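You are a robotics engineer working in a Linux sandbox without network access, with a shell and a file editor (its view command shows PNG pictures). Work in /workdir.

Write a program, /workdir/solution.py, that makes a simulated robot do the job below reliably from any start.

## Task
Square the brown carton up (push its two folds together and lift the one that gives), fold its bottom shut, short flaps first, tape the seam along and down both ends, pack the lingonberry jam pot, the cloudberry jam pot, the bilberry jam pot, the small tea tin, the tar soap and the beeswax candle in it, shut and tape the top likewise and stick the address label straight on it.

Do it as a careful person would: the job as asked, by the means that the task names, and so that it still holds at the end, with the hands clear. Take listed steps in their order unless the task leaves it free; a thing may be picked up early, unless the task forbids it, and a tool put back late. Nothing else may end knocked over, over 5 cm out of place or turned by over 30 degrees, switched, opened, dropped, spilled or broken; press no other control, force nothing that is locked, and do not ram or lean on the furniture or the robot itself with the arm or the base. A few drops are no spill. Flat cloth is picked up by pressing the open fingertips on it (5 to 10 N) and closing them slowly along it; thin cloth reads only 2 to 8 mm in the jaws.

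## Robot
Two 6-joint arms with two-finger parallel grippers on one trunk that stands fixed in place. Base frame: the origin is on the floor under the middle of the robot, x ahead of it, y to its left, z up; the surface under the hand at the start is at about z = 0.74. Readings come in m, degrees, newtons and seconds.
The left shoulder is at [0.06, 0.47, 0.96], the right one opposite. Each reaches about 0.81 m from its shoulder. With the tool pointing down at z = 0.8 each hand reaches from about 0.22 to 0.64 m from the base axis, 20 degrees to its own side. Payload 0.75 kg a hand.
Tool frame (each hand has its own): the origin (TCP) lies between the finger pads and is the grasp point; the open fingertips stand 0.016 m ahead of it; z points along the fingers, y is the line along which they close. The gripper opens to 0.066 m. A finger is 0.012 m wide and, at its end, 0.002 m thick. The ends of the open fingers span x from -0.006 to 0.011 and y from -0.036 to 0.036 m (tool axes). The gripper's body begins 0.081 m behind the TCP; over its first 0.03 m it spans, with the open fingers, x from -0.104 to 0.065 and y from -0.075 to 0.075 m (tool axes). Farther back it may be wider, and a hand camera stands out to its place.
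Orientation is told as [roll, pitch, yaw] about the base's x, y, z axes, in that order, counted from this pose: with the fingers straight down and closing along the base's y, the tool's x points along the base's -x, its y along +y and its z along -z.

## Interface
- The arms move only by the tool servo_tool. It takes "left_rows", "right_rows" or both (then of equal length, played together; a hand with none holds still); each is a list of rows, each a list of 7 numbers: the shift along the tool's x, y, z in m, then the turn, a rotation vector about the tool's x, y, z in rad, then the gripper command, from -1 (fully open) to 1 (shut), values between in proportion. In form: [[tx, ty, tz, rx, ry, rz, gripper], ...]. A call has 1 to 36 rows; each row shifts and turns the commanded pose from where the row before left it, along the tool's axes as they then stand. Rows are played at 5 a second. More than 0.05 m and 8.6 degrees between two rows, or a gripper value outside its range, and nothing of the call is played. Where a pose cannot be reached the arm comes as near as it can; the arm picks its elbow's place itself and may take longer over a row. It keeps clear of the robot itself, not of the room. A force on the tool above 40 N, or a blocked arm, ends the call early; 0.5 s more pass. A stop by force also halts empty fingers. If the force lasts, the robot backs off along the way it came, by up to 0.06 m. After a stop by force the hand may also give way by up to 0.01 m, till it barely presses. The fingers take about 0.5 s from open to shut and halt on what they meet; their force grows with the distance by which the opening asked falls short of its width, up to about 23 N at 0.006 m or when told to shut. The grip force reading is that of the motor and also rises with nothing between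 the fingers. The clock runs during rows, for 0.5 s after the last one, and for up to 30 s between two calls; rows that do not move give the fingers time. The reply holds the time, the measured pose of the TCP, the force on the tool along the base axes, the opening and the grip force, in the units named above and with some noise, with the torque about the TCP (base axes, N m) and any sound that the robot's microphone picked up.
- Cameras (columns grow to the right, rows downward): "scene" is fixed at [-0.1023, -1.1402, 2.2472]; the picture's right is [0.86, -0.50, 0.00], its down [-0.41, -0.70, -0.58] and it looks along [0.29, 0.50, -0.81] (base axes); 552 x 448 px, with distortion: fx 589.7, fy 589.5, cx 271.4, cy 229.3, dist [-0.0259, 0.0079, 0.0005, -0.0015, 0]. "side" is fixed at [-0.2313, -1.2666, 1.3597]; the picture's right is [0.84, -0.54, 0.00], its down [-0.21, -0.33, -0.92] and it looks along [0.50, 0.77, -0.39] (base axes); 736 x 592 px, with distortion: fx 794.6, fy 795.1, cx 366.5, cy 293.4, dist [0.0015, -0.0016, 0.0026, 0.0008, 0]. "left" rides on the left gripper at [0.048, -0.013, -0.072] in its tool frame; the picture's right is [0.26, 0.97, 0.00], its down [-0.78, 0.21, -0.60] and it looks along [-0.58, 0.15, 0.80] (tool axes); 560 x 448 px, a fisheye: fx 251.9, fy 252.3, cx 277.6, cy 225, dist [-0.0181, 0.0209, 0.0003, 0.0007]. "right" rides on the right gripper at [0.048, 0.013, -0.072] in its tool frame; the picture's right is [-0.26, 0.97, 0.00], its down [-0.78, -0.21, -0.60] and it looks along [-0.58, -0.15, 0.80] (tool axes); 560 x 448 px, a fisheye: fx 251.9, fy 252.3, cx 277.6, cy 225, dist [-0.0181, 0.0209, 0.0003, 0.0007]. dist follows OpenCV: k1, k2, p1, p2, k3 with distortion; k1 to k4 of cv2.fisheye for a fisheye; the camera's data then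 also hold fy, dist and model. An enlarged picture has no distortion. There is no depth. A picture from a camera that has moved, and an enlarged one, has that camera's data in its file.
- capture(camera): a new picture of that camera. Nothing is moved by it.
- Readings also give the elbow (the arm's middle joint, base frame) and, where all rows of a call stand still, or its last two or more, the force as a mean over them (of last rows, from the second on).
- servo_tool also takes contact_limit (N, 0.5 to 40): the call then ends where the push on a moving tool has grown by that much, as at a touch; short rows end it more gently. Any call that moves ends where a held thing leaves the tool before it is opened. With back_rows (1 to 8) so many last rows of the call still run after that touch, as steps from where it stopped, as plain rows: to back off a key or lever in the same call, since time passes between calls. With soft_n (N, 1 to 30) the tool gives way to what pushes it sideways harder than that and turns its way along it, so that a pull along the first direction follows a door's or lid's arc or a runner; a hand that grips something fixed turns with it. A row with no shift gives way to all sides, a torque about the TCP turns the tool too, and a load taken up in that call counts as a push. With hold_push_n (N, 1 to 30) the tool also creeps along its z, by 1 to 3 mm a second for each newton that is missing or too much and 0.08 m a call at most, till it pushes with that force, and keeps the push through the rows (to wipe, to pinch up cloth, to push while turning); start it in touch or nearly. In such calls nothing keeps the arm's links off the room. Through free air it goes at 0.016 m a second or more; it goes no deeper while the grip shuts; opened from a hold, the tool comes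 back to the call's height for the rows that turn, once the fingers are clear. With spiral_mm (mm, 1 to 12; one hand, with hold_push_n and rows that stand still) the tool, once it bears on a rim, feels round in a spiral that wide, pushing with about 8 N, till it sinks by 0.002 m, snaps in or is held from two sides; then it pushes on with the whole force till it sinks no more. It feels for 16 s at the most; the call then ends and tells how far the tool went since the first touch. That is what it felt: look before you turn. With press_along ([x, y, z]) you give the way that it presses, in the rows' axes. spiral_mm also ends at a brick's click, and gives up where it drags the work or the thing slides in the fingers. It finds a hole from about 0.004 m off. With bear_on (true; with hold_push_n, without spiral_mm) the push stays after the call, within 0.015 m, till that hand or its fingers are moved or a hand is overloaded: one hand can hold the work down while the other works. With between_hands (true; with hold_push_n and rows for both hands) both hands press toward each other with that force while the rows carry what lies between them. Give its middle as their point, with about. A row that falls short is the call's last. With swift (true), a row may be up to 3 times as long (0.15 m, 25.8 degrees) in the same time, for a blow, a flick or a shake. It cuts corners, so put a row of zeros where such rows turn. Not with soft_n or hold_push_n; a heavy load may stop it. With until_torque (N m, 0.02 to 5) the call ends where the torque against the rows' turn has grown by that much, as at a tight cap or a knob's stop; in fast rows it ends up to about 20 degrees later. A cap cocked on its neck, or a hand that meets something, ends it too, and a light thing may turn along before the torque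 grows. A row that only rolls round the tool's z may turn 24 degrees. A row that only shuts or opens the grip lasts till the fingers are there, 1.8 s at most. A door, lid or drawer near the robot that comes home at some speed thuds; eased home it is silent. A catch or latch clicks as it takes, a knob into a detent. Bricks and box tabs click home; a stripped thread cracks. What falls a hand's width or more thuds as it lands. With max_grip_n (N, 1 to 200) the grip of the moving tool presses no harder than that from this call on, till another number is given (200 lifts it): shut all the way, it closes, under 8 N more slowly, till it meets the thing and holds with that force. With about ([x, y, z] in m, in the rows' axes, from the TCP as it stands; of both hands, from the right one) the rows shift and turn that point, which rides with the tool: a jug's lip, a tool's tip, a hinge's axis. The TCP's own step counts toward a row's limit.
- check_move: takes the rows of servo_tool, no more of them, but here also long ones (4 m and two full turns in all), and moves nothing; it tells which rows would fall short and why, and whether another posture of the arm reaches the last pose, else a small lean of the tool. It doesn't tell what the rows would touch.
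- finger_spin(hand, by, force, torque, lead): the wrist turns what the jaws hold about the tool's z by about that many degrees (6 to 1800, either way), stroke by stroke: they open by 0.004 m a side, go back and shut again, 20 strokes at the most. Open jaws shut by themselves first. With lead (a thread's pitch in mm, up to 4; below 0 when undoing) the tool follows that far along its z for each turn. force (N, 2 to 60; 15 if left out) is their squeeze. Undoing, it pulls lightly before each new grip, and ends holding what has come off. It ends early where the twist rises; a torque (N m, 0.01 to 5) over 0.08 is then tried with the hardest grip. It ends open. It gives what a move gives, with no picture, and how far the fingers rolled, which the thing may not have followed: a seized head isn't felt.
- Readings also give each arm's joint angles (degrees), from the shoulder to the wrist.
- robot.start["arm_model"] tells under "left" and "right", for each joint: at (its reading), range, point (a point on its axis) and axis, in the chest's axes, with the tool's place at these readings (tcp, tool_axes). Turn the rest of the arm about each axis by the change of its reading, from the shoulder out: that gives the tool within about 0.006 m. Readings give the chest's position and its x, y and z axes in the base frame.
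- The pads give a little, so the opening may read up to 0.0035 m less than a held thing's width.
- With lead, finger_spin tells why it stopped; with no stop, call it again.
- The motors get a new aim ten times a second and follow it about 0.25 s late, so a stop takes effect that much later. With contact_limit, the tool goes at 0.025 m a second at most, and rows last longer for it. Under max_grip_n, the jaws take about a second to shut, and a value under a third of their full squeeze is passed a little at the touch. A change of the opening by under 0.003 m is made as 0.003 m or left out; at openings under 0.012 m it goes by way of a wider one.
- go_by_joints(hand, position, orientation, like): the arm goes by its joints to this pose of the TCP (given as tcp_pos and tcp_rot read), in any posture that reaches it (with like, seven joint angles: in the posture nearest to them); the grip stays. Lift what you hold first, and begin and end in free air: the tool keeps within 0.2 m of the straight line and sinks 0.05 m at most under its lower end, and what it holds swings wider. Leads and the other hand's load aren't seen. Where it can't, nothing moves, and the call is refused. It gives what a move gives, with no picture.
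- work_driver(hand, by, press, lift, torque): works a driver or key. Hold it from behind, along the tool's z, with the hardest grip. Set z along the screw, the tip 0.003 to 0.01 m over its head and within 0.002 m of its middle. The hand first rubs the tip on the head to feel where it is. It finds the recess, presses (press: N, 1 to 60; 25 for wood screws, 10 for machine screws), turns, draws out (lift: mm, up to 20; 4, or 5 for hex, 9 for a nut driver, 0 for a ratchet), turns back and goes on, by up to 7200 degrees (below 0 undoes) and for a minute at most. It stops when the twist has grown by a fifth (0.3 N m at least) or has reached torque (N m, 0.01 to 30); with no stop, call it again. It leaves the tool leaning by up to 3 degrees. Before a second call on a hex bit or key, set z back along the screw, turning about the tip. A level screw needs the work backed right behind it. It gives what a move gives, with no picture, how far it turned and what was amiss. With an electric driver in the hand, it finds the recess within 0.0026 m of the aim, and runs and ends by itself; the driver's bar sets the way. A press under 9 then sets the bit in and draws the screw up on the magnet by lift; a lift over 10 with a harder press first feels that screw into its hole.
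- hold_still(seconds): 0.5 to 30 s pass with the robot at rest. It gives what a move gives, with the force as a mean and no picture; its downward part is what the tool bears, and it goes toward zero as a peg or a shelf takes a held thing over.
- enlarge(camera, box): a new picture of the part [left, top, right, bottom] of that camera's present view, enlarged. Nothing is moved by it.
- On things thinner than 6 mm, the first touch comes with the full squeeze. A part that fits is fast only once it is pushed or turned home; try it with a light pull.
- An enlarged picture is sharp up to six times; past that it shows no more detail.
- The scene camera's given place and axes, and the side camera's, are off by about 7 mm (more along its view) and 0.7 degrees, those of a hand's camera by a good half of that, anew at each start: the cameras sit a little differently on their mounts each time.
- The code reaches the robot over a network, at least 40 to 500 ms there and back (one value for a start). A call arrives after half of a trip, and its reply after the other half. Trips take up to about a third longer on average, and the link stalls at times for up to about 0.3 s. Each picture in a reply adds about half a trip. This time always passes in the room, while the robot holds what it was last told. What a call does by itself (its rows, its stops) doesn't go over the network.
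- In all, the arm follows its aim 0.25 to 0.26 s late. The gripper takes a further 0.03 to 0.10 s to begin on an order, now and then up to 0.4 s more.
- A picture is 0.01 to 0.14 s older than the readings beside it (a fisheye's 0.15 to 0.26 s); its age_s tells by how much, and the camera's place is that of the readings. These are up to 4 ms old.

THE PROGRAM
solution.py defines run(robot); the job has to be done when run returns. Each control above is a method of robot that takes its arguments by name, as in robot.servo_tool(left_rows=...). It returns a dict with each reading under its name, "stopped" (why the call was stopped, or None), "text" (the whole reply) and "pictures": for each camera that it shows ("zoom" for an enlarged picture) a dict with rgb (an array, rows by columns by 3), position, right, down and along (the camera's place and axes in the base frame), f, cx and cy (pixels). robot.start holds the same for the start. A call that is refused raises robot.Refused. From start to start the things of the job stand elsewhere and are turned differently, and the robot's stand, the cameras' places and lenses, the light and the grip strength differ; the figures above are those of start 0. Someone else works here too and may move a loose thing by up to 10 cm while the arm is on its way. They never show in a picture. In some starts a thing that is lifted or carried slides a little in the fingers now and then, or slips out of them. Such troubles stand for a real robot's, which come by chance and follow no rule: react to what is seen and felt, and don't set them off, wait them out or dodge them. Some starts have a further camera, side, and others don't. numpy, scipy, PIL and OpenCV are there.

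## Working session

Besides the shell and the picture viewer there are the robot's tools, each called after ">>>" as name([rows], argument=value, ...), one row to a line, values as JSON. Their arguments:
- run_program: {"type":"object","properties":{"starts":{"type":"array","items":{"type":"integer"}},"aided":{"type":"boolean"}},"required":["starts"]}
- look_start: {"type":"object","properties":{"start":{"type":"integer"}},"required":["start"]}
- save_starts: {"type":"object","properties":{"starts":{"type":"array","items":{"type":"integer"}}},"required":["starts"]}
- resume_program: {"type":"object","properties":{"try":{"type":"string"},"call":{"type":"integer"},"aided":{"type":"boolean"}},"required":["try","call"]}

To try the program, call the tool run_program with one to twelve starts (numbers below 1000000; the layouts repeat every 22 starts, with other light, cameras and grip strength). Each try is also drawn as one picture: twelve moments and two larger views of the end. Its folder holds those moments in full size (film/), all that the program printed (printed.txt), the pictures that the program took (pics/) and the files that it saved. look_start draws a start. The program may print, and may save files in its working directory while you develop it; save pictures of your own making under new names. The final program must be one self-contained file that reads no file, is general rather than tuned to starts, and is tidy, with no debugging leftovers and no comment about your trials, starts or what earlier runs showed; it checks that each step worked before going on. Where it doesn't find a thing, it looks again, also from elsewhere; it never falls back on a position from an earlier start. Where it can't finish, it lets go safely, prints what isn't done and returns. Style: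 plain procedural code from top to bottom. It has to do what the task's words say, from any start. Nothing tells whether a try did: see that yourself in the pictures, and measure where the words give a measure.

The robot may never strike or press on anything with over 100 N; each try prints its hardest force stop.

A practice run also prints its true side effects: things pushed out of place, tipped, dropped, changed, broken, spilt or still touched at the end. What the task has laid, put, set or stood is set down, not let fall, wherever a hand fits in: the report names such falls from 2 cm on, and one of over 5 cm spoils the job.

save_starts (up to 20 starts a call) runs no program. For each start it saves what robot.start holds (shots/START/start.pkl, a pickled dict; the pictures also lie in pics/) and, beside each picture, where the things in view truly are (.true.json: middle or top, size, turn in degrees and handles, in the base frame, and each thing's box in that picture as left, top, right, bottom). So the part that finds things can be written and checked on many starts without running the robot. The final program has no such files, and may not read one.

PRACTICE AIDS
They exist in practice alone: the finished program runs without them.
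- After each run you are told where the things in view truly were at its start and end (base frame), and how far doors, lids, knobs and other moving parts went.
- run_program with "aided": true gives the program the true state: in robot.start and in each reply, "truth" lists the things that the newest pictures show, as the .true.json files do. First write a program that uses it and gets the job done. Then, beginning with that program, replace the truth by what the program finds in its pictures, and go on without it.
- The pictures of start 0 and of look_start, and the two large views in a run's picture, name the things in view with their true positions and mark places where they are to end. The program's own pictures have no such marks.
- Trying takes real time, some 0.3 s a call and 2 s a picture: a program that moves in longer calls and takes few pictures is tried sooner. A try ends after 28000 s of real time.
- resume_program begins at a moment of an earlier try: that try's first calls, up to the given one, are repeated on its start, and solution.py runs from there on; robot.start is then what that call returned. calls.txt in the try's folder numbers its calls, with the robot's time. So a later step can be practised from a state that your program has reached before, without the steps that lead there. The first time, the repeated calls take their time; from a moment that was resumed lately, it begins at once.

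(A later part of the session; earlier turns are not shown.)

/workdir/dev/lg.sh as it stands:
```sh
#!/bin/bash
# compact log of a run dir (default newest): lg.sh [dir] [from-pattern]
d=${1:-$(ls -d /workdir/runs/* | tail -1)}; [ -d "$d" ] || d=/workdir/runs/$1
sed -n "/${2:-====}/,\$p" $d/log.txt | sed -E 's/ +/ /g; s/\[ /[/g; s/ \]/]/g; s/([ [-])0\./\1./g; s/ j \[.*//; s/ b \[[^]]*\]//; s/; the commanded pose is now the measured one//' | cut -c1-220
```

>>> run_program(starts=[106,109,110,113,114,115,116,117,118,119], aided=true)

```text
start 106: the program ran to its end; ended at 1529 s after 765 calls; force stops 0; side effects: none; picture: runs/115_start106/film.png
truly, at the start (base frame, m): lingonberry jam pot middle [0.42, 0.288, 0.771], turned 4.0 degrees; brown carton inside top [0.458, -0.125, 0.818], turned -90.0 degrees; cloudberry jam pot middle [0.563, 0.017, 0.771], turned -25.0 degrees; bilberry jam pot middle [0.456, 0.163, 0.771], turned 16.0 degrees; small tea tin middle [0.453, 0.034, 0.774], turned 106.0 degrees; tar soap middle [0.547, 0.107, 0.753], turned 64.0 degrees; beeswax candle middle [0.331, 0.109, 0.769], turned 136.0 degrees; address label middle [0.655, 0.13, 0.815], turned -90.0 degrees; brown carton left bottom flap middle [0.418, -0.095, 0.748], turned to 0.0 degrees (shut 90.0, open 0.0); brown carton front bottom flap middle [0.414, -0.125, 0.742], turned to 0.0 degrees (shut 90.0, open 0.0); brown carton back bottom flap middle [0.414, -0.275, 0.751], turned to 0.0 degrees (shut 90.0, open 0.0); brown carton left wall middle [0.5, -0.095, 0.748], turned to 2.0 degrees (shut 90.0, open 0.0); brown carton right bottom flap middle [0.417, -0.305, 0.744], turned to -0.0 degrees (shut 90.0, open 0.0); brown carton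 back wall middle [0.5, -0.275, 0.751], turned to 178.0 degrees (shut 90.0, open 0.0); brown carton right wall middle [0.5, -0.305, 0.744], turned to 2.0 degrees (shut 90.0, open 0.0); label feeder middle [0.681, 0.13, 0.777], turned -90.0 degrees
truly, at the end (base frame, m): lingonberry jam pot middle [0.453, -0.143, 0.779], turned -136.0 degrees; brown carton inside top [0.395, -0.095, 0.748], turned -6.0 degrees; cloudberry jam pot middle [0.324, -0.123, 0.779], turned -136.0 degrees; bilberry jam pot middle [0.466, -0.066, 0.779], turned 67.0 degrees; small tea tin middle [0.32, -0.054, 0.781], turned -123.0 degrees; tar soap middle [0.397, -0.061, 0.765], turned 83.0 degrees; beeswax candle middle [0.391, -0.126, 0.772], turned 130.0 degrees; address label middle [0.401, -0.093, 0.84], turned -95.0 degrees; red tape gun middle [0.539, -0.551, 0.769], turned 16.0 degrees; brown carton back wall middle [0.393, -0.172, 0.79], turned to 92.5 degrees (shut 90.0, open 0.0); brown carton back top flap middle [0.397, -0.134, 0.838], turned to 90.3 degrees (shut 90.0, open 0.0); brown carton front top flap middle [0.399, -0.056, 0.838], turned to 90.2 degrees (shut 90.0, open 0.0); brown carton right top flap middle [0.466, -0.103, 0.834], turned to 90.0 degrees (shut 90.0, open 0.0); brown carton left top flap middle [0.33, -0.086, 0.834], turned to 90.0 degrees (shut 90.0, open 0.0)
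truly, parts that move: brown carton left bottom flap turns from 90 (shut) to 0 (open) degrees: 0 at the start, 0 to 104.7 on the way, 89.7 at the end; brown carton front bottom flap turns from 90 (shut) to 0 (open) degrees: 0 at the start, -1.2 to 90.3 on the way, 90 at the end; brown carton back bottom flap turns from 90 (shut) to 0 (open) degrees: 0 at the start, -5.8 to 90.3 on the way, 90 at the end; brown carton left wall turns from 90 (shut) to 0 (open) degrees: 2 at the start, 2 to 102 on the way, 87.5 at the end; brown carton right bottom flap turns from 90 (shut) to 0 (open) degrees: -0 at the start, -0.1 to 110.5 on the way, 89.7 at the end; brown carton back wall turns from 90 (shut) to 0 (open) degrees: 178 at the start, 45 to 178 on the way, 92.5 at the end; brown carton right wall turns from 90 (shut) to 0 (open) degrees: 2 at the start, 2 to 135 on the way, 87.5 at the end; brown carton right top flap turns from 90 (shut) to 0 (open) degrees: -0 at the start, -0 to 103 on the way, 90 at the end

start 109: the program ran to its end; ended at 1456 s after 761 calls; force stops 0; side effects: none; picture: runs/115_start109/film.png
truly, at the start (base frame, m): brown carton middle [0.453, -0.323, 0.742], turned -95.0 degrees; lingonberry jam pot middle [0.545, -0.153, 0.771], turned -154.0 degrees; brown carton inside top [0.411, -0.319, 0.818], turned -95.0 degrees; cloudberry jam pot middle [0.313, -0.023, 0.771], turned 111.0 degrees; bilberry jam pot middle [0.513, 0.088, 0.771], turned -77.0 degrees; small tea tin middle [0.339, 0.143, 0.774], turned 101.0 degrees; tar soap middle [0.44, -0.042, 0.753], turned 4.0 degrees; beeswax candle middle [0.473, -0.118, 0.769], turned 84.0 degrees; address label middle [0.588, -0.028, 0.815], turned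 -88.0 degrees; brown carton left bottom flap middle [0.374, -0.286, 0.748], turned to 0.0 degrees (shut 90.0, open 0.0); brown carton front bottom flap middle [0.367, -0.315, 0.742], turned to 0.0 degrees (shut 90.0, open 0.0); brown carton left wall middle [0.456, -0.293, 0.748], turned to 2.0 degrees (shut 90.0, open 0.0); brown carton back bottom flap middle [0.354, -0.465, 0.751], turned to 0.0 degrees (shut 90.0, open 0.0); brown carton left top flap middle [0.538, -0.3, 0.748], turned to 0.0 degrees (shut 90.0, open 0.0); brown carton back wall middle [0.44, -0.472, 0.751], turned to 178.0 degrees (shut 90.0, open 0.0); brown carton front top flap middle [0.539, -0.33, 0.742], turned to 0.0 degrees (shut 90.0, open 0.0)
truly, at the end (base frame, m): brown carton middle [0.366, -0.187, 0.79], turned 1.0 degrees; lingonberry jam pot middle [0.437, -0.295, 0.779], turned 86.0 degrees; brown carton inside top [0.367, -0.264, 0.748], turned 1.0 degrees; cloudberry jam pot middle [0.299, -0.296, 0.779], turned 22.0 degrees; bilberry jam pot middle [0.436, -0.229, 0.779], turned 10.0 degrees; small tea tin middle [0.295, -0.233, 0.781], turned -46.0 degrees; tar soap middle [0.37, -0.229, 0.756], turned 91.0 degrees; beeswax candle middle [0.369, -0.296, 0.772], turned -68.0 degrees; address label middle [0.371, -0.261, 0.84], turned -89.0 degrees; brown carton back top flap middle [0.374, -0.303, 0.838], turned to 90.3 degrees (shut 90.0, open 0.0); brown carton back wall middle [0.375, -0.341, 0.79], turned to 92.6 degrees (shut 90.0, open 0.0); brown carton left top flap middle [0.302, -0.264, 0.834], turned to 90.0 degrees (shut 90.0, open 0.0); brown carton right top flap middle [0.439, -0.264, 0.834], turned to 90.0 degrees (shut 90.0, open 0.0); brown carton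 front top flap middle [0.367, -0.226, 0.838], turned to 90.3 degrees (shut 90.0, open 0.0); brown carton left wall middle [0.264, -0.266, 0.79], turned to 87.4 degrees (shut 90.0, open 0.0); brown carton back bottom flap middle [0.374, -0.303, 0.742], turned to 90.0 degrees (shut 90.0, open 0.0)
truly, parts that move: brown carton left bottom flap turns from 90 (shut) to 0 (open) degrees: 0 at the start, 0 to 105.9 on the way, 89.7 at the end; brown carton front bottom flap turns from 90 (shut) to 0 (open) degrees: 0 at the start, -0.8 to 90.3 on the way, 90 at the end; brown carton left wall turns from 90 (shut) to 0 (open) degrees: 2 at the start, 2 to 102.4 on the way, 87.4 at the end; brown carton back bottom flap turns from 90 (shut) to 0 (open) degrees: 0 at the start, -4.9 to 90.3 on the way, 90 at the end; brown carton left top flap turns from 90 (shut) to 0 (open) degrees: 0 at the start, 0 to 106.7 on the way, 90 at the end; brown carton back wall turns from 90 (shut) to 0 (open) degrees: 178 at the start, 45 to 178 on the way, 92.6 at the end; brown carton front top flap turns from 90 (shut) to 0 (open) degrees: 0 at the start, -7.5 to 90.3 on the way, 90.3 at the end; brown carton right bottom flap turns from 90 (shut) to 0 (open) degrees: -0 at the start, -0 to 110.2 on the way, 89.7 at the end

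start 110: the program ran to its end; ended at 1525 s after 757 calls; force stops 1, the hardest at 40 N; side effects: none; picture: runs/115_start110/film.png
truly, at the start (base frame, m): brown carton middle [0.508, -0.404, 0.742], turned -84.0 degrees; lingonberry jam pot middle [0.489, -0.037, 0.771], turned 61.0 degrees; brown carton inside top [0.466, -0.408, 0.818], turned -84.0 degrees; cloudberry jam pot middle [0.441, 0.077, 0.771], turned 95.0 degrees; bilberry jam pot middle [0.554, -0.177, 0.771], turned 4.0 degrees; small tea tin middle [0.429, -0.203, 0.774], turned 118.0 degrees; tar soap middle [0.326, 0.108, 0.753], turned 143.0 degrees; beeswax candle middle [0.387, -0.046, 0.769], turned 60.0 degrees; address label middle [0.599, -0.046, 0.815], turned -94.0 degrees; brown carton left bottom flap middle [0.423, -0.383, 0.748], turned to 0.0 degrees (shut 90.0, open 0.0); brown carton front bottom flap middle [0.422, -0.413, 0.742], turned to 0.0 degrees (shut 90.0, open 0.0); brown carton left wall middle [0.505, -0.374, 0.748], turned to 2.0 degrees (shut 90.0, open 0.0); brown carton back bottom flap middle [0.437, -0.562, 0.751], turned to 0.0 degrees (shut 90.0, open 0.0); brown carton right bottom flap middle [0.444, -0.592, 0.744], turned to -0.0 degrees (shut 90.0, open 0.0); brown carton back wall middle [0.523, -0.553, 0.751], turned to 178.0 degrees (shut 90.0, open 0.0); brown carton left top flap middle [0.587, -0.366, 0.748], turned to 0.0 degrees (shut 90.0, open 0.0)
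truly, at the end (base frame, m): brown carton middle [0.363, -0.186, 0.79], turned 0.0 degrees; lingonberry jam pot middle [0.434, -0.292, 0.779], turned 32.0 degrees; brown carton inside top [0.363, -0.263, 0.748], turned 0.0 degrees; cloudberry jam pot middle [0.299, -0.3, 0.779], turned -55.0 degrees; bilberry jam pot middle [0.436, -0.231, 0.779], turned -162.0 degrees; small tea tin middle [0.29, -0.23, 0.781], turned 44.0 degrees; tar soap middle [0.368, -0.23, 0.756], turned 89.0 degrees; beeswax candle middle [0.367, -0.295, 0.772], turned 133.0 degrees; address label middle [0.366, -0.267, 0.84], turned -90.0 degrees; brown carton back top flap middle [0.37, -0.301, 0.838], turned to 90.3 degrees (shut 90.0, open 0.0); brown carton back wall middle [0.37, -0.339, 0.79], turned to 92.5 degrees (shut 90.0, open 0.0); brown carton left top flap middle [0.298, -0.262, 0.834], turned to 90.0 degrees (shut 90.0, open 0.0); brown carton right top flap middle [0.435, -0.264, 0.834], turned to 90.0 degrees (shut 90.0, open 0.0); brown carton front top flap middle [0.363, -0.224, 0.838], turned to 90.2 degrees (shut 90.0, open 0.0); brown carton left wall middle [0.26, -0.264, 0.79], turned to 87.5 degrees (shut 90.0, open 0.0); brown carton back bottom flap middle [0.37, -0.301, 0.742], turned to 90.0 degrees (shut 90.0, open 0.0)
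truly, parts that move: brown carton left bottom flap turns from 90 (shut) to 0 (open) degrees: 0 at the start, 0 to 108.3 on the way, 89.7 at the end; brown carton front bottom flap turns from 90 (shut) to 0 (open) degrees: 0 at the start, 0 to 90.3 on the way, 90 at the end; brown carton left wall turns from 90 (shut) to 0 (open) degrees: 2 at the start, 2 to 134.1 on the way, 87.5 at the end; brown carton back bottom flap turns from 90 (shut) to 0 (open) degrees: 0 at the start, -4.9 to 90.3 on the way, 90 at the end; brown carton right bottom flap turns from 90 (shut) to 0 (open) degrees: -0 at the start, -0 to 111.6 on the way, 89.7 at the end; brown carton back wall turns from 90 (shut) to 0 (open) degrees: 178 at the start, 45.9 to 178 on the way, 92.5 at the end; brown carton left top flap turns from 90 (shut) to 0 (open) degrees: 0 at the start, 0 to 106.9 on the way, 90 at the end; brown carton back top flap turns from 90 (shut) to 0 (open) degrees: 0 at the start, -6.5 to 90.3 on the way, 90.3 at the end

start 113: the program ran to its end; ended at 1474 s after 696 calls; force stops 0; side effects: none; picture: runs/115_start113/film.png
truly, at the start (base frame, m): brown carton middle [0.45, -0.275, 0.742], turned -90.0 degrees; lingonberry jam pot middle [0.488, 0.156, 0.771], turned -55.0 degrees; brown carton inside top [0.408, -0.275, 0.818], turned -90.0 degrees; cloudberry jam pot middle [0.369, -0.004, 0.771], turned 160.0 degrees; bilberry jam pot middle [0.458, -0.093, 0.771], turned 82.0 degrees; small tea tin middle [0.301, -0.117, 0.774], turned 110.0 degrees; tar soap middle [0.607, -0.183, 0.753], turned 92.0 degrees; beeswax candle middle [0.289, 0.017, 0.769], turned -17.0 degrees; address label middle [0.605, -0.02, 0.815], turned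 -90.0 degrees; brown carton back wall middle [0.45, -0.425, 0.751], turned to 178.0 degrees (shut 90.0, open 0.0); brown carton back bottom flap middle [0.363, -0.425, 0.751], turned to 0.0 degrees (shut 90.0, open 0.0); brown carton right wall middle [0.45, -0.455, 0.744], turned to 2.0 degrees (shut 90.0, open 0.0); brown carton back top flap middle [0.536, -0.425, 0.751], turned to 0.0 degrees (shut 90.0, open 0.0); brown carton right bottom flap middle [0.367, -0.455, 0.744], turned to -0.0 degrees (shut 90.0, open 0.0); brown carton right top flap middle [0.532, -0.455, 0.744], turned to -0.0 degrees (shut 90.0, open 0.0); label feeder middle [0.631, -0.02, 0.777], turned -90.0 degrees
truly, at the end (base frame, m): brown carton middle [0.38, -0.188, 0.79], turned 1.0 degrees; lingonberry jam pot middle [0.452, -0.3, 0.779], turned -177.0 degrees; brown carton inside top [0.382, -0.265, 0.748], turned 1.0 degrees; cloudberry jam pot middle [0.317, -0.298, 0.779], turned 56.0 degrees; bilberry jam pot middle [0.449, -0.224, 0.779], turned -157.0 degrees; small tea tin middle [0.304, -0.229, 0.781], turned -81.0 degrees; tar soap middle [0.381, -0.232, 0.756], turned 91.0 degrees; beeswax candle middle [0.385, -0.294, 0.772], turned -32.0 degrees; address label middle [0.383, -0.263, 0.84], turned -89.0 degrees; brown carton back top flap middle [0.389, -0.303, 0.838], turned to 90.3 degrees (shut 90.0, open 0.0); brown carton back wall middle [0.39, -0.341, 0.79], turned to 92.6 degrees (shut 90.0, open 0.0); brown carton left top flap middle [0.316, -0.265, 0.834], turned to 90.0 degrees (shut 90.0, open 0.0); brown carton right top flap middle [0.453, -0.265, 0.834], turned to 90.0 degrees (shut 90.0, open 0.0); brown carton front top flap middle [0.381, -0.226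, 0.838], turned to 90.3 degrees (shut 90.0, open 0.0); brown carton left wall middle [0.278, -0.268, 0.79], turned to 87.4 degrees (shut 90.0, open 0.0); brown carton back bottom flap middle [0.389, -0.303, 0.742], turned to 90.0 degrees (shut 90.0, open 0.0)
truly, parts that move: brown carton back wall turns from 90 (shut) to 0 (open) degrees: 178 at the start, 45 to 178 on the way, 92.6 at the end; brown carton back bottom flap turns from 90 (shut) to 0 (open) degrees: 0 at the start, -4.1 to 90.3 on the way, 90 at the end; brown carton right wall turns from 90 (shut) to 0 (open) degrees: 2 at the start, 2 to 135 on the way, 87.4 at the end; brown carton back top flap turns from 90 (shut) to 0 (open) degrees: 0 at the start, -6.5 to 90.3 on the way, 90.3 at the end; brown carton right bottom flap turns from 90 (shut) to 0 (open) degrees: -0 at the start, -0 to 109.8 on the way, 89.7 at the end; brown carton right top flap turns from 90 (shut) to 0 (open) degrees: -0 at the start, -0 to 104.7 on the way, 90 at the end; brown carton left bottom flap turns from 90 (shut) to 0 (open) degrees: 0 at the start, 0 to 106.8 on the way, 89.7 at the end; brown carton front bottom flap turns from 90 (shut) to 0 (open) degrees: 0 at the start, 0 to 90.3 on the way, 90 at the end

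start 114: the program ran to its end; ended at 1691 s after 824 calls; force stops 1, the hardest at 40 N; side effects: none; picture: runs/115_start114/film.png
truly, at the start (base frame, m): brown carton middle [0.429, -0.24, 0.742], turned -86.0 degrees; lingonberry jam pot middle [0.429, 0.048, 0.771], turned 14.0 degrees; brown carton inside top [0.387, -0.243, 0.818], turned -86.0 degrees; cloudberry jam pot middle [0.343, 0.161, 0.771], turned -66.0 degrees; bilberry jam pot middle [0.479, 0.16, 0.771], turned 138.0 degrees; small tea tin middle [0.445, 0.278, 0.774], turned 19.0 degrees; tar soap middle [0.314, 0.086, 0.753], turned -7.0 degrees; beeswax candle middle [0.415, -0.06, 0.769], turned -37.0 degrees; address label middle [0.545, 0.032, 0.815], turned -110.0 degrees; brown carton left bottom flap middle [0.345, -0.215, 0.748], turned to 0.0 degrees (shut 90.0, open 0.0); brown carton front bottom flap middle [0.343, -0.245, 0.742], turned to 0.0 degrees (shut 90.0, open 0.0); brown carton left wall middle [0.427, -0.21, 0.748], turned to 2.0 degrees (shut 90.0, open 0.0); brown carton back bottom flap middle [0.353, -0.395, 0.751], turned to 0.0 degrees (shut 90.0, open 0.0); brown carton left top flap middle [0.509, -0.205, 0.748], turned to 0.0 degrees (shut 90.0, open 0.0); label feeder middle [0.57, 0.023, 0.777], turned -110.0 degrees; brown carton back wall middle [0.439, -0.39, 0.751], turned to 178.0 degrees (shut 90.0, open 0.0)
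truly, at the end (base frame, m): brown carton middle [0.358, -0.042, 0.79], turned -6.0 degrees; lingonberry jam pot middle [0.413, -0.16, 0.779], turned 8.0 degrees; brown carton inside top [0.349, -0.119, 0.748], turned -6.0 degrees; cloudberry jam pot middle [0.273, -0.147, 0.779], turned 88.0 degrees; bilberry jam pot middle [0.427, -0.098, 0.779], turned 157.0 degrees; small tea tin middle [0.281, -0.077, 0.781], turned 86.0 degrees; tar soap middle [0.355, -0.082, 0.756], turned 84.0 degrees; beeswax candle middle [0.346, -0.147, 0.772], turned 3.0 degrees; address label middle [0.357, -0.121, 0.84], turned -96.0 degrees; red tape gun middle [0.491, -0.609, 0.769], turned 12.0 degrees; brown carton back top flap middle [0.351, -0.158, 0.838], turned to 90.3 degrees (shut 90.0, open 0.0); brown carton back wall middle [0.347, -0.196, 0.79], turned to 92.5 degrees (shut 90.0, open 0.0); brown carton right top flap middle [0.421, -0.128, 0.834], turned to 90.0 degrees (shut 90.0, open 0.0); brown carton left top flap middle [0.284, -0.11, 0.834], turned to 90.0 degrees (shut 90.0, open 0.0); brown carton right wall middle [0.459, -0.131, 0.79], turned to 87.5 degrees (shut 90.0, open 0.0); brown carton back bottom flap middle [0.351, -0.158, 0.742], turned to 90.0 degrees (shut 90.0, open 0.0)
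truly, parts that move: brown carton left bottom flap turns from 90 (shut) to 0 (open) degrees: 0 at the start, 0 to 105.9 on the way, 89.7 at the end; brown carton front bottom flap turns from 90 (shut) to 0 (open) degrees: 0 at the start, -8.7 to 90.3 on the way, 90 at the end; brown carton left wall turns from 90 (shut) to 0 (open) degrees: 2 at the start, 2 to 99.1 on the way, 87.5 at the end; brown carton back bottom flap turns from 90 (shut) to 0 (open) degrees: 0 at the start, -4.5 to 90.3 on the way, 90 at the end; brown carton left top flap turns from 90 (shut) to 0 (open) degrees: 0 at the start, 0 to 107 on the way, 90 at the end; brown carton back wall turns from 90 (shut) to 0 (open) degrees: 178 at the start, 46.5 to 178 on the way, 92.5 at the end; brown carton right bottom flap turns from 90 (shut) to 0 (open) degrees: -0 at the start, -0 to 108.5 on the way, 89.7 at the end; brown carton right wall turns from 90 (shut) to 0 (open) degrees: 2 at the start, 2 to 133.5 on the way, 87.5 at the end

start 115: the program ran to its end; ended at 825 s after 404 calls; force stops 2, the hardest at 40 N; side effects: parcel back top is still touched; picture: runs/115_start115/film.png
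truly, at the start (base frame, m): lingonberry jam pot middle [0.462, -0.162, 0.771], turned -124.0 degrees; brown carton inside top [0.414, -0.359, 0.818], turned -82.0 degrees; cloudberry jam pot middle [0.561, -0.165, 0.771], turned -90.0 degrees; bilberry jam pot middle [0.244, -0.092, 0.771], turned -14.0 degrees; small tea tin middle [0.365, -0.082, 0.774], turned -54.0 degrees; tar soap middle [0.44, -0.055, 0.753], turned 93.0 degrees; beeswax candle middle [0.272, -0.015, 0.769], turned -156.0 degrees; address label middle [0.544, -0.024, 0.815], turned -70.0 degrees; brown carton left bottom flap middle [0.37, -0.334, 0.748], turned to 0.0 degrees (shut 90.0, open 0.0); brown carton front bottom flap middle [0.37, -0.365, 0.742], turned to 0.0 degrees (shut 90.0, open 0.0); brown carton left wall middle [0.452, -0.323, 0.748], turned to 2.0 degrees (shut 90.0, open 0.0); brown carton back bottom flap middle [0.39, -0.513, 0.751], turned to 0.0 degrees (shut 90.0, open 0.0); brown carton back wall middle [0.475, -0.502, 0.751], turned to 178.0 degrees (shut 90.0, open 0.0); label feeder middle [0.568, -0.015, 0.777], turned -70.0 degrees; brown carton right bottom flap middle [0.398, -0.542, 0.744], turned to -0.0 degrees (shut 90.0, open 0.0); brown carton right wall middle [0.479, -0.532, 0.744], turned to 2.0 degrees (shut 90.0, open 0.0)
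truly, at the end (base frame, m): brown carton middle [0.314, -0.108, 0.849], turned -97.0 degrees; lingonberry jam pot middle [0.259, -0.961, 0.771], turned -138.0 degrees; brown carton inside top [0.347, -0.189, 0.845], turned -97.0 degrees; cloudberry jam pot middle [0.59, -0.811, 0.771], turned -135.0 degrees; bilberry jam pot middle [0.354, -0.949, 0.771], turned 167.0 degrees; small tea tin middle [0.453, -0.909, 0.774], turned -107.0 degrees; tar soap middle [0.261, -0.598, 0.753], turned 78.0 degrees; beeswax candle middle [0.302, -0.697, 0.769], turned -156.0 degrees; address label middle [0.544, -0.024, 0.815], turned -70.0 degrees; brown carton back wall middle [0.296, -0.261, 0.848], turned to 92.6 degrees (shut 90.0, open 0.0); brown carton right wall middle [0.305, -0.189, 0.955], turned to 87.4 degrees (shut 90.0, open 0.0); brown carton right bottom flap middle [0.349, -0.194, 0.917], turned to 89.7 degrees (shut 90.0, open 0.0); brown carton back bottom flap middle [0.349, -0.228, 0.85], turned to 89.9 degrees (shut 90.0, open 0.0); brown carton right top flap middle [0.223, -0.179, 0.955], turned to -0.1 degrees (shut 90.0, open 0.0); brown carton back top flap middle [0.211, -0.248, 0.848], turned to 4.6 degrees (shut 90.0, open 0.0); brown carton front bottom flap middle [0.358, -0.151, 0.847], turned to 89.8 degrees (shut 90.0, open 0.0)
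truly, parts that move: brown carton left bottom flap turns from 90 (shut) to 0 (open) degrees: 0 at the start, 0 to 105.9 on the way, 89.8 at the end; brown carton front bottom flap turns from 90 (shut) to 0 (open) degrees: 0 at the start, -2.9 to 90.3 on the way, 89.8 at the end; brown carton left wall turns from 90 (shut) to 0 (open) degrees: 2 at the start, 2 to 98.3 on the way, 87.4 at the end; brown carton back bottom flap turns from 90 (shut) to 0 (open) degrees: 0 at the start, -6.3 to 90.3 on the way, 89.9 at the end; brown carton back wall turns from 90 (shut) to 0 (open) degrees: 178 at the start, 46.4 to 178 on the way, 92.6 at the end; brown carton right bottom flap turns from 90 (shut) to 0 (open) degrees: -0 at the start, -0 to 108 on the way, 89.7 at the end; brown carton right wall turns from 90 (shut) to 0 (open) degrees: 2 at the start, 2 to 133.6 on the way, 87.4 at the end; brown carton back top flap turns from 90 (shut) to 0 (open) degrees: 0 at the start, -3.2 to 8 on the way, 4.6 at the end
GAVE UP turn_over the box is not seen to stand

start 116: the program ran to its end; ended at 1563 s after 695 calls; force stops 0; side effects: none; picture: runs/115_start116/film.png
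truly, at the start (base frame, m): brown carton middle [0.454, -0.194, 0.742], turned -81.0 degrees; lingonberry jam pot middle [0.519, 0.018, 0.771], turned 106.0 degrees; brown carton inside top [0.412, -0.201, 0.818], turned -81.0 degrees; cloudberry jam pot middle [0.662, 0.246, 0.771], turned 95.0 degrees; bilberry jam pot middle [0.448, 0.33, 0.771], turned 3.0 degrees; small tea tin middle [0.493, 0.252, 0.774], turned -31.0 degrees; tar soap middle [0.501, 0.158, 0.753], turned 157.0 degrees; beeswax candle middle [0.32, 0.101, 0.769], turned 174.0 degrees; address label middle [0.601, 0.139, 0.815], turned -101.0 degrees; brown carton left bottom flap middle [0.367, -0.178, 0.748], turned to 0.0 degrees (shut 90.0, open 0.0); brown carton front bottom flap middle [0.368, -0.208, 0.742], turned to 0.0 degrees (shut 90.0, open 0.0); brown carton left wall middle [0.449, -0.165, 0.748], turned to 2.0 degrees (shut 90.0, open 0.0); brown carton back bottom flap middle [0.392, -0.356, 0.751], turned to 0.0 degrees (shut 90.0, open 0.0); brown carton left top flap middle [0.53, -0.152, 0.748], turned to 0.0 degrees (shut 90.0, open 0.0); brown carton front top flap middle [0.539, -0.181, 0.742], turned to 0.0 degrees (shut 90.0, open 0.0); brown carton back wall middle [0.477, -0.343, 0.751], turned to 178.0 degrees (shut 90.0, open 0.0)
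truly, at the end (base frame, m): brown carton middle [0.408, -0.021, 0.79], turned -6.0 degrees; lingonberry jam pot middle [0.466, -0.143, 0.779], turned 65.0 degrees; brown carton inside top [0.4, -0.098, 0.748], turned -6.0 degrees; cloudberry jam pot middle [0.326, -0.125, 0.779], turned -94.0 degrees; bilberry jam pot middle [0.472, -0.074, 0.779], turned 38.0 degrees; small tea tin middle [0.329, -0.053, 0.781], turned 3.0 degrees; tar soap middle [0.404, -0.064, 0.756], turned 84.0 degrees; beeswax candle middle [0.398, -0.124, 0.772], turned 167.0 degrees; address label middle [0.399, -0.097, 0.84], turned -96.0 degrees; red tape gun middle [0.516, -0.528, 0.769], turned 12.0 degrees; brown carton back wall middle [0.397, -0.175, 0.79], turned to 92.5 degrees (shut 90.0, open 0.0); brown carton back top flap middle [0.402, -0.137, 0.838], turned to 90.3 degrees (shut 90.0, open 0.0); label feeder middle [0.627, 0.134, 0.777], turned -101.0 degrees; brown carton front top flap middle [0.404, -0.059, 0.838], turned to 90.3 degrees (shut 90.0, open 0.0); brown carton right top flap middle [0.471, -0.107, 0.834], turned to 90.0 degrees (shut 90.0, open 0.0); brown carton left top flap middle [0.335, -0.089, 0.834], turned to 90.0 degrees (shut 90.0, open 0.0)
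truly, parts that move: brown carton left bottom flap turns from 90 (shut) to 0 (open) degrees: 0 at the start, 0 to 105.3 on the way, 89.7 at the end; brown carton front bottom flap turns from 90 (shut) to 0 (open) degrees: 0 at the start, -2.4 to 90.3 on the way, 90 at the end; brown carton left wall turns from 90 (shut) to 0 (open) degrees: 2 at the start, 2 to 101.8 on the way, 87.5 at the end; brown carton back bottom flap turns from 90 (shut) to 0 (open) degrees: 0 at the start, -5.5 to 90.3 on the way, 90 at the end; brown carton left top flap turns from 90 (shut) to 0 (open) degrees: 0 at the start, 0 to 107.8 on the way, 90 at the end; brown carton front top flap turns from 90 (shut) to 0 (open) degrees: 0 at the start, -7.9 to 90.3 on the way, 90.3 at the end; brown carton back wall turns from 90 (shut) to 0 (open) degrees: 178 at the start, 45 to 178 on the way, 92.5 at the end; brown carton right bottom flap turns from 90 (shut) to 0 (open) degrees: -0 at the start, -0 to 109.3 on the way, 89.7 at the end

start 117: the program ran to its end; ended at 1429 s after 759 calls; force stops 0; side effects: none; picture: runs/115_start117/film.png
truly, at the start (base frame, m): brown carton middle [0.395, -0.415, 0.742], turned -92.0 degrees; lingonberry jam pot middle [0.465, -0.197, 0.771], turned 5.0 degrees; brown carton inside top [0.353, -0.414, 0.818], turned -92.0 degrees; cloudberry jam pot middle [0.6, -0.277, 0.771], turned -68.0 degrees; bilberry jam pot middle [0.453, 0.089, 0.771], turned -16.0 degrees; small tea tin middle [0.267, -0.016, 0.774], turned 75.0 degrees; tar soap middle [0.348, -0.15, 0.753], turned 77.0 degrees; beeswax candle middle [0.365, -0.012, 0.769], turned -91.0 degrees; address label middle [0.582, -0.067, 0.815], turned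 -108.0 degrees; brown carton left bottom flap middle [0.314, -0.382, 0.748], turned to 0.0 degrees (shut 90.0, open 0.0); brown carton front bottom flap middle [0.308, -0.412, 0.742], turned to 0.0 degrees (shut 90.0, open 0.0); brown carton left wall middle [0.396, -0.385, 0.748], turned to 2.0 degrees (shut 90.0, open 0.0); brown carton back bottom flap middle [0.302, -0.562, 0.751], turned to 0.0 degrees (shut 90.0, open 0.0); brown carton left top flap middle [0.478, -0.389, 0.748], turned to 0.0 degrees (shut 90.0, open 0.0); brown carton front top flap middle [0.481, -0.419, 0.742], turned to 0.0 degrees (shut 90.0, open 0.0); brown carton back wall middle [0.388, -0.565, 0.751], turned to 178.0 degrees (shut 90.0, open 0.0)
truly, at the end (base frame, m): brown carton middle [0.435, -0.192, 0.79], turned -2.0 degrees; lingonberry jam pot middle [0.497, -0.303, 0.779], turned -71.0 degrees; brown carton inside top [0.433, -0.269, 0.748], turned -2.0 degrees; cloudberry jam pot middle [0.362, -0.296, 0.779], turned 135.0 degrees; bilberry jam pot middle [0.502, -0.236, 0.779], turned -4.0 degrees; small tea tin middle [0.359, -0.231, 0.781], turned 98.0 degrees; tar soap middle [0.433, -0.237, 0.756], turned -92.0 degrees; beeswax candle middle [0.433, -0.303, 0.772], turned 115.0 degrees; address label middle [0.431, -0.27, 0.84], turned -91.0 degrees; brown carton back top flap middle [0.439, -0.307, 0.838], turned to 90.3 degrees (shut 90.0, open 0.0); brown carton left top flap middle [0.368, -0.265, 0.834], turned to 90.0 degrees (shut 90.0, open 0.0); brown carton back wall middle [0.438, -0.346, 0.79], turned to 92.5 degrees (shut 90.0, open 0.0); brown carton right top flap middle [0.505, -0.272, 0.834], turned to 90.0 degrees (shut 90.0, open 0.0); brown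 carton front top flap middle [0.434, -0.23, 0.838], turned to 90.3 degrees (shut 90.0, open 0.0); brown carton left wall middle [0.33, -0.266, 0.79], turned to 87.5 degrees (shut 90.0, open 0.0); brown carton back bottom flap middle [0.439, -0.307, 0.742], turned to 90.0 degrees (shut 90.0, open 0.0)
truly, parts that move: brown carton left bottom flap turns from 90 (shut) to 0 (open) degrees: 0 at the start, 0 to 104.9 on the way, 89.7 at the end; brown carton front bottom flap turns from 90 (shut) to 0 (open) degrees: 0 at the start, -1.3 to 90.3 on the way, 90 at the end; brown carton left wall turns from 90 (shut) to 0 (open) degrees: 2 at the start, 2 to 101.5 on the way, 87.5 at the end; brown carton back bottom flap turns from 90 (shut) to 0 (open) degrees: 0 at the start, -5.3 to 90.3 on the way, 90 at the end; brown carton left top flap turns from 90 (shut) to 0 (open) degrees: 0 at the start, 0 to 107.8 on the way, 90 at the end; brown carton front top flap turns from 90 (shut) to 0 (open) degrees: 0 at the start, -7.2 to 90.3 on the way, 90.3 at the end; brown carton back wall turns from 90 (shut) to 0 (open) degrees: 178 at the start, 45 to 178 on the way, 92.5 at the end; brown carton right wall turns from 90 (shut) to 0 (open) degrees: 2 at the start, 2 to 135 on the way, 87.5 at the end

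start 118: the program ran to its end; ended at 1374 s after 748 calls; force stops 0; side effects: none; picture: runs/115_start118/film.png
truly, at the start (base frame, m): lingonberry jam pot middle [0.513, 0.073, 0.771], turned -123.0 degrees; brown carton inside top [0.443, -0.351, 0.818], turned -88.0 degrees; cloudberry jam pot middle [0.487, -0.115, 0.771], turned 52.0 degrees; bilberry jam pot middle [0.356, 0.177, 0.771], turned 168.0 degrees; small tea tin middle [0.507, -0.029, 0.774], turned -132.0 degrees; tar soap middle [0.381, 0.001, 0.753], turned 27.0 degrees; beeswax candle middle [0.397, -0.099, 0.769], turned -47.0 degrees; address label middle [0.605, -0.02, 0.815], turned -90.0 degrees; brown carton left bottom flap middle [0.401, -0.322, 0.748], turned to 0.0 degrees (shut 90.0, open 0.0); brown carton front bottom flap middle [0.398, -0.353, 0.742], turned to 0.0 degrees (shut 90.0, open 0.0); brown carton back bottom flap middle [0.404, -0.502, 0.751], turned to 0.0 degrees (shut 90.0, open 0.0); brown carton left wall middle [0.484, -0.319, 0.748], turned to 2.0 degrees (shut 90.0, open 0.0); brown carton back wall middle [0.491, -0.499, 0.751], turned to 178.0 degrees (shut 90.0, open 0.0); brown carton right bottom flap middle [0.409, -0.532, 0.744], turned to -0.0 degrees (shut 90.0, open 0.0); brown carton right wall middle [0.492, -0.529, 0.744], turned to 2.0 degrees (shut 90.0, open 0.0); brown carton left top flap middle [0.566, -0.316, 0.748], turned to 0.0 degrees (shut 90.0, open 0.0)
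truly, at the end (base frame, m): brown carton middle [0.379, -0.187, 0.79], turned 1.0 degrees; lingonberry jam pot middle [0.448, -0.292, 0.779], turned 103.0 degrees; brown carton inside top [0.38, -0.264, 0.748], turned 1.0 degrees; cloudberry jam pot middle [0.309, -0.294, 0.779], turned -24.0 degrees; bilberry jam pot middle [0.448, -0.228, 0.779], turned -116.0 degrees; small tea tin middle [0.304, -0.228, 0.781], turned -60.0 degrees; tar soap middle [0.379, -0.23, 0.756], turned 90.0 degrees; beeswax candle middle [0.377, -0.298, 0.772], turned -92.0 degrees; address label middle [0.379, -0.255, 0.84], turned -89.0 degrees; brown carton back top flap middle [0.387, -0.303, 0.838], turned to 90.3 degrees (shut 90.0, open 0.0); brown carton back wall middle [0.387, -0.341, 0.79], turned to 92.6 degrees (shut 90.0, open 0.0); brown carton left top flap middle [0.315, -0.263, 0.834], turned to 90.0 degrees (shut 90.0, open 0.0); brown carton right top flap middle [0.452, -0.265, 0.834], turned to 90.0 degrees (shut 90.0, open 0.0); brown carton front top flap middle [0.38, -0.225, 0.838], turned to 90.2 degrees (shut 90.0, open 0.0); brown carton left wall middle [0.276, -0.265, 0.79], turned to 87.4 degrees (shut 90.0, open 0.0); brown carton back bottom flap middle [0.387, -0.303, 0.742], turned to 90.0 degrees (shut 90.0, open 0.0)
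truly, parts that move: brown carton left bottom flap turns from 90 (shut) to 0 (open) degrees: 0 at the start, 0 to 102.4 on the way, 89.7 at the end; brown carton front bottom flap turns from 90 (shut) to 0 (open) degrees: 0 at the start, -0.3 to 90.3 on the way, 90 at the end; brown carton back bottom flap turns from 90 (shut) to 0 (open) degrees: 0 at the start, -6.7 to 90.3 on the way, 90 at the end; brown carton left wall turns from 90 (shut) to 0 (open) degrees: 2 at the start, 2 to 100.7 on the way, 87.4 at the end; brown carton back wall turns from 90 (shut) to 0 (open) degrees: 178 at the start, 45 to 178 on the way, 92.6 at the end; brown carton right bottom flap turns from 90 (shut) to 0 (open) degrees: -0 at the start, -1.2 to 110.4 on the way, 89.7 at the end; brown carton right wall turns from 90 (shut) to 0 (open) degrees: 2 at the start, 2 to 135 on the way, 87.4 at the end; brown carton left top flap turns from 90 (shut) to 0 (open) degrees: 0 at the start, 0 to 107.7 on the way, 90 at the end

start 119: the program ran to its end; ended at 1396 s after 736 calls; force stops 0; side effects: none; picture: runs/115_start119/film.png
truly, at the start (base frame, m): brown carton middle [0.448, -0.206, 0.742], turned -69.0 degrees; lingonberry jam pot middle [0.614, -0.046, 0.771], turned -141.0 degrees; brown carton inside top [0.409, -0.222, 0.818], turned -69.0 degrees; cloudberry jam pot middle [0.404, 0.085, 0.771], turned 140.0 degrees; bilberry jam pot middle [0.515, 0.242, 0.771], turned -14.0 degrees; small tea tin middle [0.416, 0.276, 0.774], turned -126.0 degrees; tar soap middle [0.399, -0.024, 0.753], turned -167.0 degrees; beeswax candle middle [0.315, 0.12, 0.769], turned 53.0 degrees; address label middle [0.643, 0.073, 0.815], turned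 -79.0 degrees; brown carton left bottom flap middle [0.36, -0.208, 0.748], turned to 0.0 degrees (shut 90.0, open 0.0); brown carton front bottom flap middle [0.367, -0.238, 0.742], turned to 0.0 degrees (shut 90.0, open 0.0); brown carton left wall middle [0.437, -0.178, 0.748], turned to 2.0 degrees (shut 90.0, open 0.0); brown carton back bottom flap middle [0.422, -0.377, 0.751], turned to 0.0 degrees (shut 90.0, open 0.0); brown carton left top flap middle [0.514, -0.148, 0.748], turned to 0.0 degrees (shut 90.0, open 0.0); brown carton back wall middle [0.502, -0.346, 0.751], turned to 178.0 degrees (shut 90.0, open 0.0); brown carton front top flap middle [0.528, -0.175, 0.742], turned to 0.0 degrees (shut 90.0, open 0.0)
truly, at the end (base frame, m): brown carton middle [0.382, -0.029, 0.79], turned -5.0 degrees; lingonberry jam pot middle [0.438, -0.144, 0.779], turned 35.0 degrees; brown carton inside top [0.375, -0.106, 0.748], turned -5.0 degrees; cloudberry jam pot middle [0.302, -0.134, 0.779], turned 58.0 degrees; bilberry jam pot middle [0.448, -0.081, 0.779], turned 55.0 degrees; small tea tin middle [0.301, -0.07, 0.781], turned -41.0 degrees; tar soap middle [0.377, -0.075, 0.756], turned -95.0 degrees; beeswax candle middle [0.371, -0.141, 0.772], turned 78.0 degrees; address label middle [0.381, -0.105, 0.84], turned -94.0 degrees; red tape gun middle [0.512, -0.593, 0.769], turned -5.0 degrees; brown carton back wall middle [0.375, -0.183, 0.79], turned to 92.5 degrees (shut 90.0, open 0.0); brown carton back top flap middle [0.378, -0.145, 0.838], turned to 90.3 degrees (shut 90.0, open 0.0); brown carton right top flap middle [0.447, -0.114, 0.834], turned to 90.0 degrees (shut 90.0, open 0.0); brown carton left top flap middle [0.31, -0.098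, 0.834], turned to 90.0 degrees (shut 90.0, open 0.0); brown carton front top flap middle [0.379, -0.067, 0.838], turned to 90.3 degrees (shut 90.0, open 0.0)
truly, parts that move: brown carton left bottom flap turns from 90 (shut) to 0 (open) degrees: 0 at the start, 0 to 107.1 on the way, 89.7 at the end; brown carton front bottom flap turns from 90 (shut) to 0 (open) degrees: 0 at the start, -0.9 to 90.3 on the way, 90 at the end; brown carton left wall turns from 90 (shut) to 0 (open) degrees: 2 at the start, 2 to 101.8 on the way, 87.5 at the end; brown carton back bottom flap turns from 90 (shut) to 0 (open) degrees: 0 at the start, -5.5 to 90.3 on the way, 90 at the end; brown carton left top flap turns from 90 (shut) to 0 (open) degrees: 0 at the start, 0 to 108.3 on the way, 90 at the end; brown carton back wall turns from 90 (shut) to 0 (open) degrees: 178 at the start, 45 to 178 on the way, 92.5 at the end; brown carton front top flap turns from 90 (shut) to 0 (open) degrees: 0 at the start, -7.5 to 90.3 on the way, 90.3 at the end; brown carton right bottom flap turns from 90 (shut) to 0 (open) degrees: -0 at the start, -0 to 112.2 on the way, 89.7 at the end
```

```bash
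cd /workdir; cat src/f_flip.py; bash dev/lg.sh 115_start115 '==== *turn_over' | cut -c1-220 | head -40; grep -h pinched runs/115_*/log.txt | tr '\n' ' '; grep -h handle runs/115_*/log.txt | awk '{printf "%.2f ",$2}'
```

```text
# ---------------------------------------------------------------- turning the box over

def roll_box():
    """Squeeze the long walls between the fingertips of both hands and roll them by half a turn."""
    c, az = S['box']
    az, aside = np.clip(az, -8, 6), np.clip(c[1] - S['gun'][0][1] - 0.42, -0.03, 0.08)
    e, f = axes_of(az)
    to_label = clearance(c + LONG * e + np.outer(np.linspace(-SHORT, SHORT, 9), f), fixtures()[2:4]).min()
    back = -np.clip(0.045 - to_label, 0, 0.028) * e  # the squeeze drives the box ahead, and the label would stick to it
    squeeze, level, up = (-0.002, -0.022), 0 * Z, back + 0.1 * Z - aside * f
    down, rolls = up - back / 2 - 0.147 * Z, {}

    def pose(hand, out, shifted, angle, roll=None):
        side = 1 if hand == 'left' else -1
        R = turn(f, angle) @ pointing(az - 90 * side, 6 * np.cos(np.radians(angle)), 180 + rolls.get(hand, roll))
        point = c + 0.117 * Z + shifted + side * (SHORT + 0.002 + out) * f
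        return point - R @ vec(0.002, 0, 0.016), R, SHUT if hand == 'left' else OPEN

    def whole_path(hand, roll=None):
        steps = [(0.05, 0.1 * Z, 0), (0.02, level, 0), *[(0, up, a) for a in (0, 90, 180, 205, 180)], (0, down, 180), (0.06, down, 180)]
        return [pose(hand, *step, roll) for step in steps]

    def both(steps, trimmed=True, **options):
        done = move(*[[pose(h, outs[i], *rest) for outs, *rest in steps] for i, h in enumerate(HANDS)], **options)
        for hand in HANDS if done and trimmed else ():
            trim(hand, free=f if min(steps[-1][0]) < 0 else None, gain=0.8)
        return done

    for hand in HANDS:
        rolls[hand] = max((0, -5, 5, -10, 10, -15), key=lambda roll: min(best_posture(hand, whole_path(hand, roll))[0], 6) - 0.05 * abs(roll))
        travel(hand, *whole_path(hand))
    log('rolls', rolls)
    both([((0.02, 0.03), 0.03 * Z, 0), ((0.015, 0.02), level, 0)])
    both([((0.015, -0.008), level, 0)], trimmed=False, speed=0.03)
    both([(squeeze, back, 0)], speed=0.03)
    done = both([(squeeze, back + 0.1 * Z, 0)], speed=0.06) and both([(squeeze, up, 0)], speed=0.06)
    for angles in ((15, 30, 45), (60, 75, 90), (105, 120, 135), (150, 165, 180), (195, 205, 190, 180)):
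        done = done and both([(squeeze, up, a) for a in angles], rate=30)
        peek(0.15)
    done = done and both([(squeeze, down + 0.03 * Z, 180)], speed=0.06)
    done = done and both([(squeeze, down, 180)], trimmed=False, speed=0.04)
    for hand in HANDS:
        S['bias'][hand] = S['bias'][hand] * 0.5
    for out in (0.025 * f, 0.035 * f + 0.03 * Z, 0.02 * f + 0.14 * Z):
        move(*[[(S['aim'][h][0] + side * (out @ f) * f + out[2] * Z, S['aim'][h][1])] for h, side in zip(HANDS, (1, -1))],
             speed=0.08, rest=0)
    S['box'] = (c + back / 2 - aside * f, az)


def turn_over():
    for _ in range(3):
        roll_box()
        park('left')
        if not shows_tape(HIGH):
            S['crease'] = LOW
            return find_box(**ALL_OPEN)
        find_box()
    raise GiveUp('the box does not turn over')


def slide_box(c, az):
    """Pinch the open box's right wall from above and slide the box to a place."""
    def pinch(centre, box_az):
        return centre - SHORT * heading(box_az + 90) + (S['crease'] + 0.003) * Z, pointing(box_az), OPEN

    first, last = pinch(*S['box']), pinch(c, az)
    travel('right', raised(first, 0.13), first, last)
    go('right', raised(first, 0.1))
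    trim('right')
    if not go('right', first, speed=0.06):
        return lift_off('right', 0.08)
    set_grip('right', SHUT)
    go('right', last[:2], speed=0.06, rate=20)
    trim('right', free=Z, gain=0.6)
    go('right', last[:2])
    set_grip('right', -0.2)
    lift_off('right', 0.13)
    S['box'] = (c, az)


def bring_box(c, az):
    """Slide the open box till it is seen at a place."""
    for slack in (1, 1.4, 1.8, 2.5):
        if np.linalg.norm(S['box'][0] - c) < 0.015 * slack and abs(S['box'][1] - az) < 4 * slack:
            return
        park('left')
        slide_box(c, az)
        find_box()
    raise GiveUp('the box could not be slid into place')
==== turn_over 369 t731 08:26:19
[370] t733 travel:306 l p [.359 .32 1.051] e [-1 0 -9] [1 1 0] F [-2 -1 -4] gap 0
[371] t736 T roll_box:2216 l p [.297 .028 .953] e [2 1 -3] [0 0 0] F [1 -1 4] gap 0
 detour right (0, .12)
[373] t742 travel:316 r p [.272 -.262 .955] e [1 0 -2] [0 0 0] F [2 1 3] gap 66
[373] t742 T roll_box:2216 r p [.272 -.262 .955] e [1 0 -2] [0 0 0] F [2 1 3] gap 66
rolls {'left': 0, 'right': -15}
[374] t744 both:2209 l p [.292 -.005 .849] e [0 4 -8] [1 1 0] F [-3 5 5] gap 0
[374] t744 both:2209 r p [.269 -.233 .855] e [-3 -2 -2] [-1 1 0] F [-2 0 5] gap 66
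[375] t746 both:2209 l p [.291 -.007 .85] e [-1 2 -7] [1 0 0] F [-1 3 -1] gap 0
[375] t746 both:2209 r p [.275 -.204 .856] e [0 -1 0] [0 0 0] F [-3 -2 4] gap 66
[376] t748 both:2209 l p [.308 -.011 .852] e [17 14 -4] [1 0 2] F [-5 20 6] gap 0
[376] t748 both:2209 r p [.286 -.201 .856] e [10 -12 -1] [0 0 -3] F [-6 -17 7] gap 66
[377] t750 both:2209 l p [.303 -.01 .942] e [13 15 -15] [1 1 1] F [6 11 -9] gap 0
[377] t750 both:2209 r p [.285 -.201 .951] e [9 -11 -5] [0 1 -2] F [4 -13 -7] gap 66
[378] t753 both:2209 l p [.292 -.088 .964] e [9 17 8] [0 -1 0] F [-4 27 3] gap 0
[378] t753 both:2209 r p [.271 -.279 .958] e [1 -9 1] [0 0 -1] F [7 -14 -8] gap 66
[379] t755 both:2209 l p [.286 -.089 .961] e [3 15 5] [0 -1 0] F [-4 26 6] gap 0
[379] t755 both:2209 r p [.266 -.28 .958] e [-4 -10 1] [0 0 0] F [-4 -18 1] gap 66
[380] t758 both:2209 l p [.298 -.088 .958] e [16 17 1] [-1 0 1] F [5 12 2] gap 0
[380] t758 both:2209 r p [.266 -.276 .959] e [-2 -7 2] [0 -3 1] F [3 -14 -3] gap 66
[381] t761 both:2209 l p [.288 -.086 .947] e [6 19 -13] [1 1 1] F [7 9 -6] gap 0
[381] t761 both:2209 r p [.267 -.274 .962] e [-2 -5 3] [1 0 1] F [3 -12 -1] gap 66
[382] t764 both:2209 l p [.281 -.086 .955] e [-3 19 -6] [1 0 -1] F [4 18 -4] gap 0
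[382] t764 both:2209 r p [.263 -.275 .956] e [-8 -5 -4] [-1 -1 1] F [-4 -13 -5] gap 66
[383] t766 both:2209 l p [.289 -.087 .961] e [5 19 1] [0 0 0] F [7 9 -4] gap 0
[383] t766 both:2209 r p [.27 -.275 .961] e [0 -6 0] [0 2 0] F [2 -16 -4] gap 66
[384] t769 both:2209 l p [.286 -.085 .867] e [2 20 23] [-2 0 1] F [0 23 13] gap 0
[384] t769 both:2209 r p [.27 -.274 .849] e [-1 -5 6] [1 2 -1] F [-4 -14 13] gap 66
[385] !! ['stopped in row 6 (left hand): the force on the tool passed its limit at 40 N (the readings are from after the stop); the commanded pose is now the mea']
[385] t771 both:2209 l p [.294 -.088 .859] e [0 0 0] [0 0 0] F [0 0 0] gap 0
[385] t771 both:2209 r p [.269 -.275 .834] e [0 0 0] [0 0 0] F [2 0 -9] gap 66
[386] t772 roll_box:2230 l p [.294 -.064 .852] e [-1 -1 -8] [1 0 0] F [4 -7 -8] gap 0
[386] t772 roll_box:2230 r p [.268 -.299 .836] e [1 0 2] [0 0 0] F [3 2 -8] gap 66
[387] t774 roll_box:2230 l p [.296 -.029 .884] e [-3 -2 -5] [0 0 0] F [5 -7 -8] gap 0
[387] t774 roll_box:2230 r p [.266 -.336 .864] e [1 -1 1] [0 0 0] F [3 0 -8] gap 66
[388] t776 roll_box:2230 l p [.296 -.008 1.024] e [-4 -1 -6] [0 1 0] F [3 -4 -5] gap 0
[388] t776 roll_box:2230 r p [.259 -.354 1.005] e [-4 1 1] [1 0 0] F [0 2 -5] gap 66
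[389] t778 travel:306 l p [.298 -.008 1.024] e [-3 0 -5] [0 0 0] F [5 -4 -6] gap 66
[390] t781 T park:1141 l p [.359 .319 1.049] e [-1 -1 -11] [1 1 0] F [2 -2 -3] gap 66
   pinched 0.0004    pinched 0.0    pinched 0.0002    pinched 0.0    pinched 0.0002    pinched 0.0    pinched 0.0    pinched 0.0    pinched 0.0 0.34 0.33 0.29 0.29 0.28 0.27 0.31 0.31 0.34 0.35 0.30 0.31 0.32 0.32 0.31 0.29 0.28 0.31 0.30 
```

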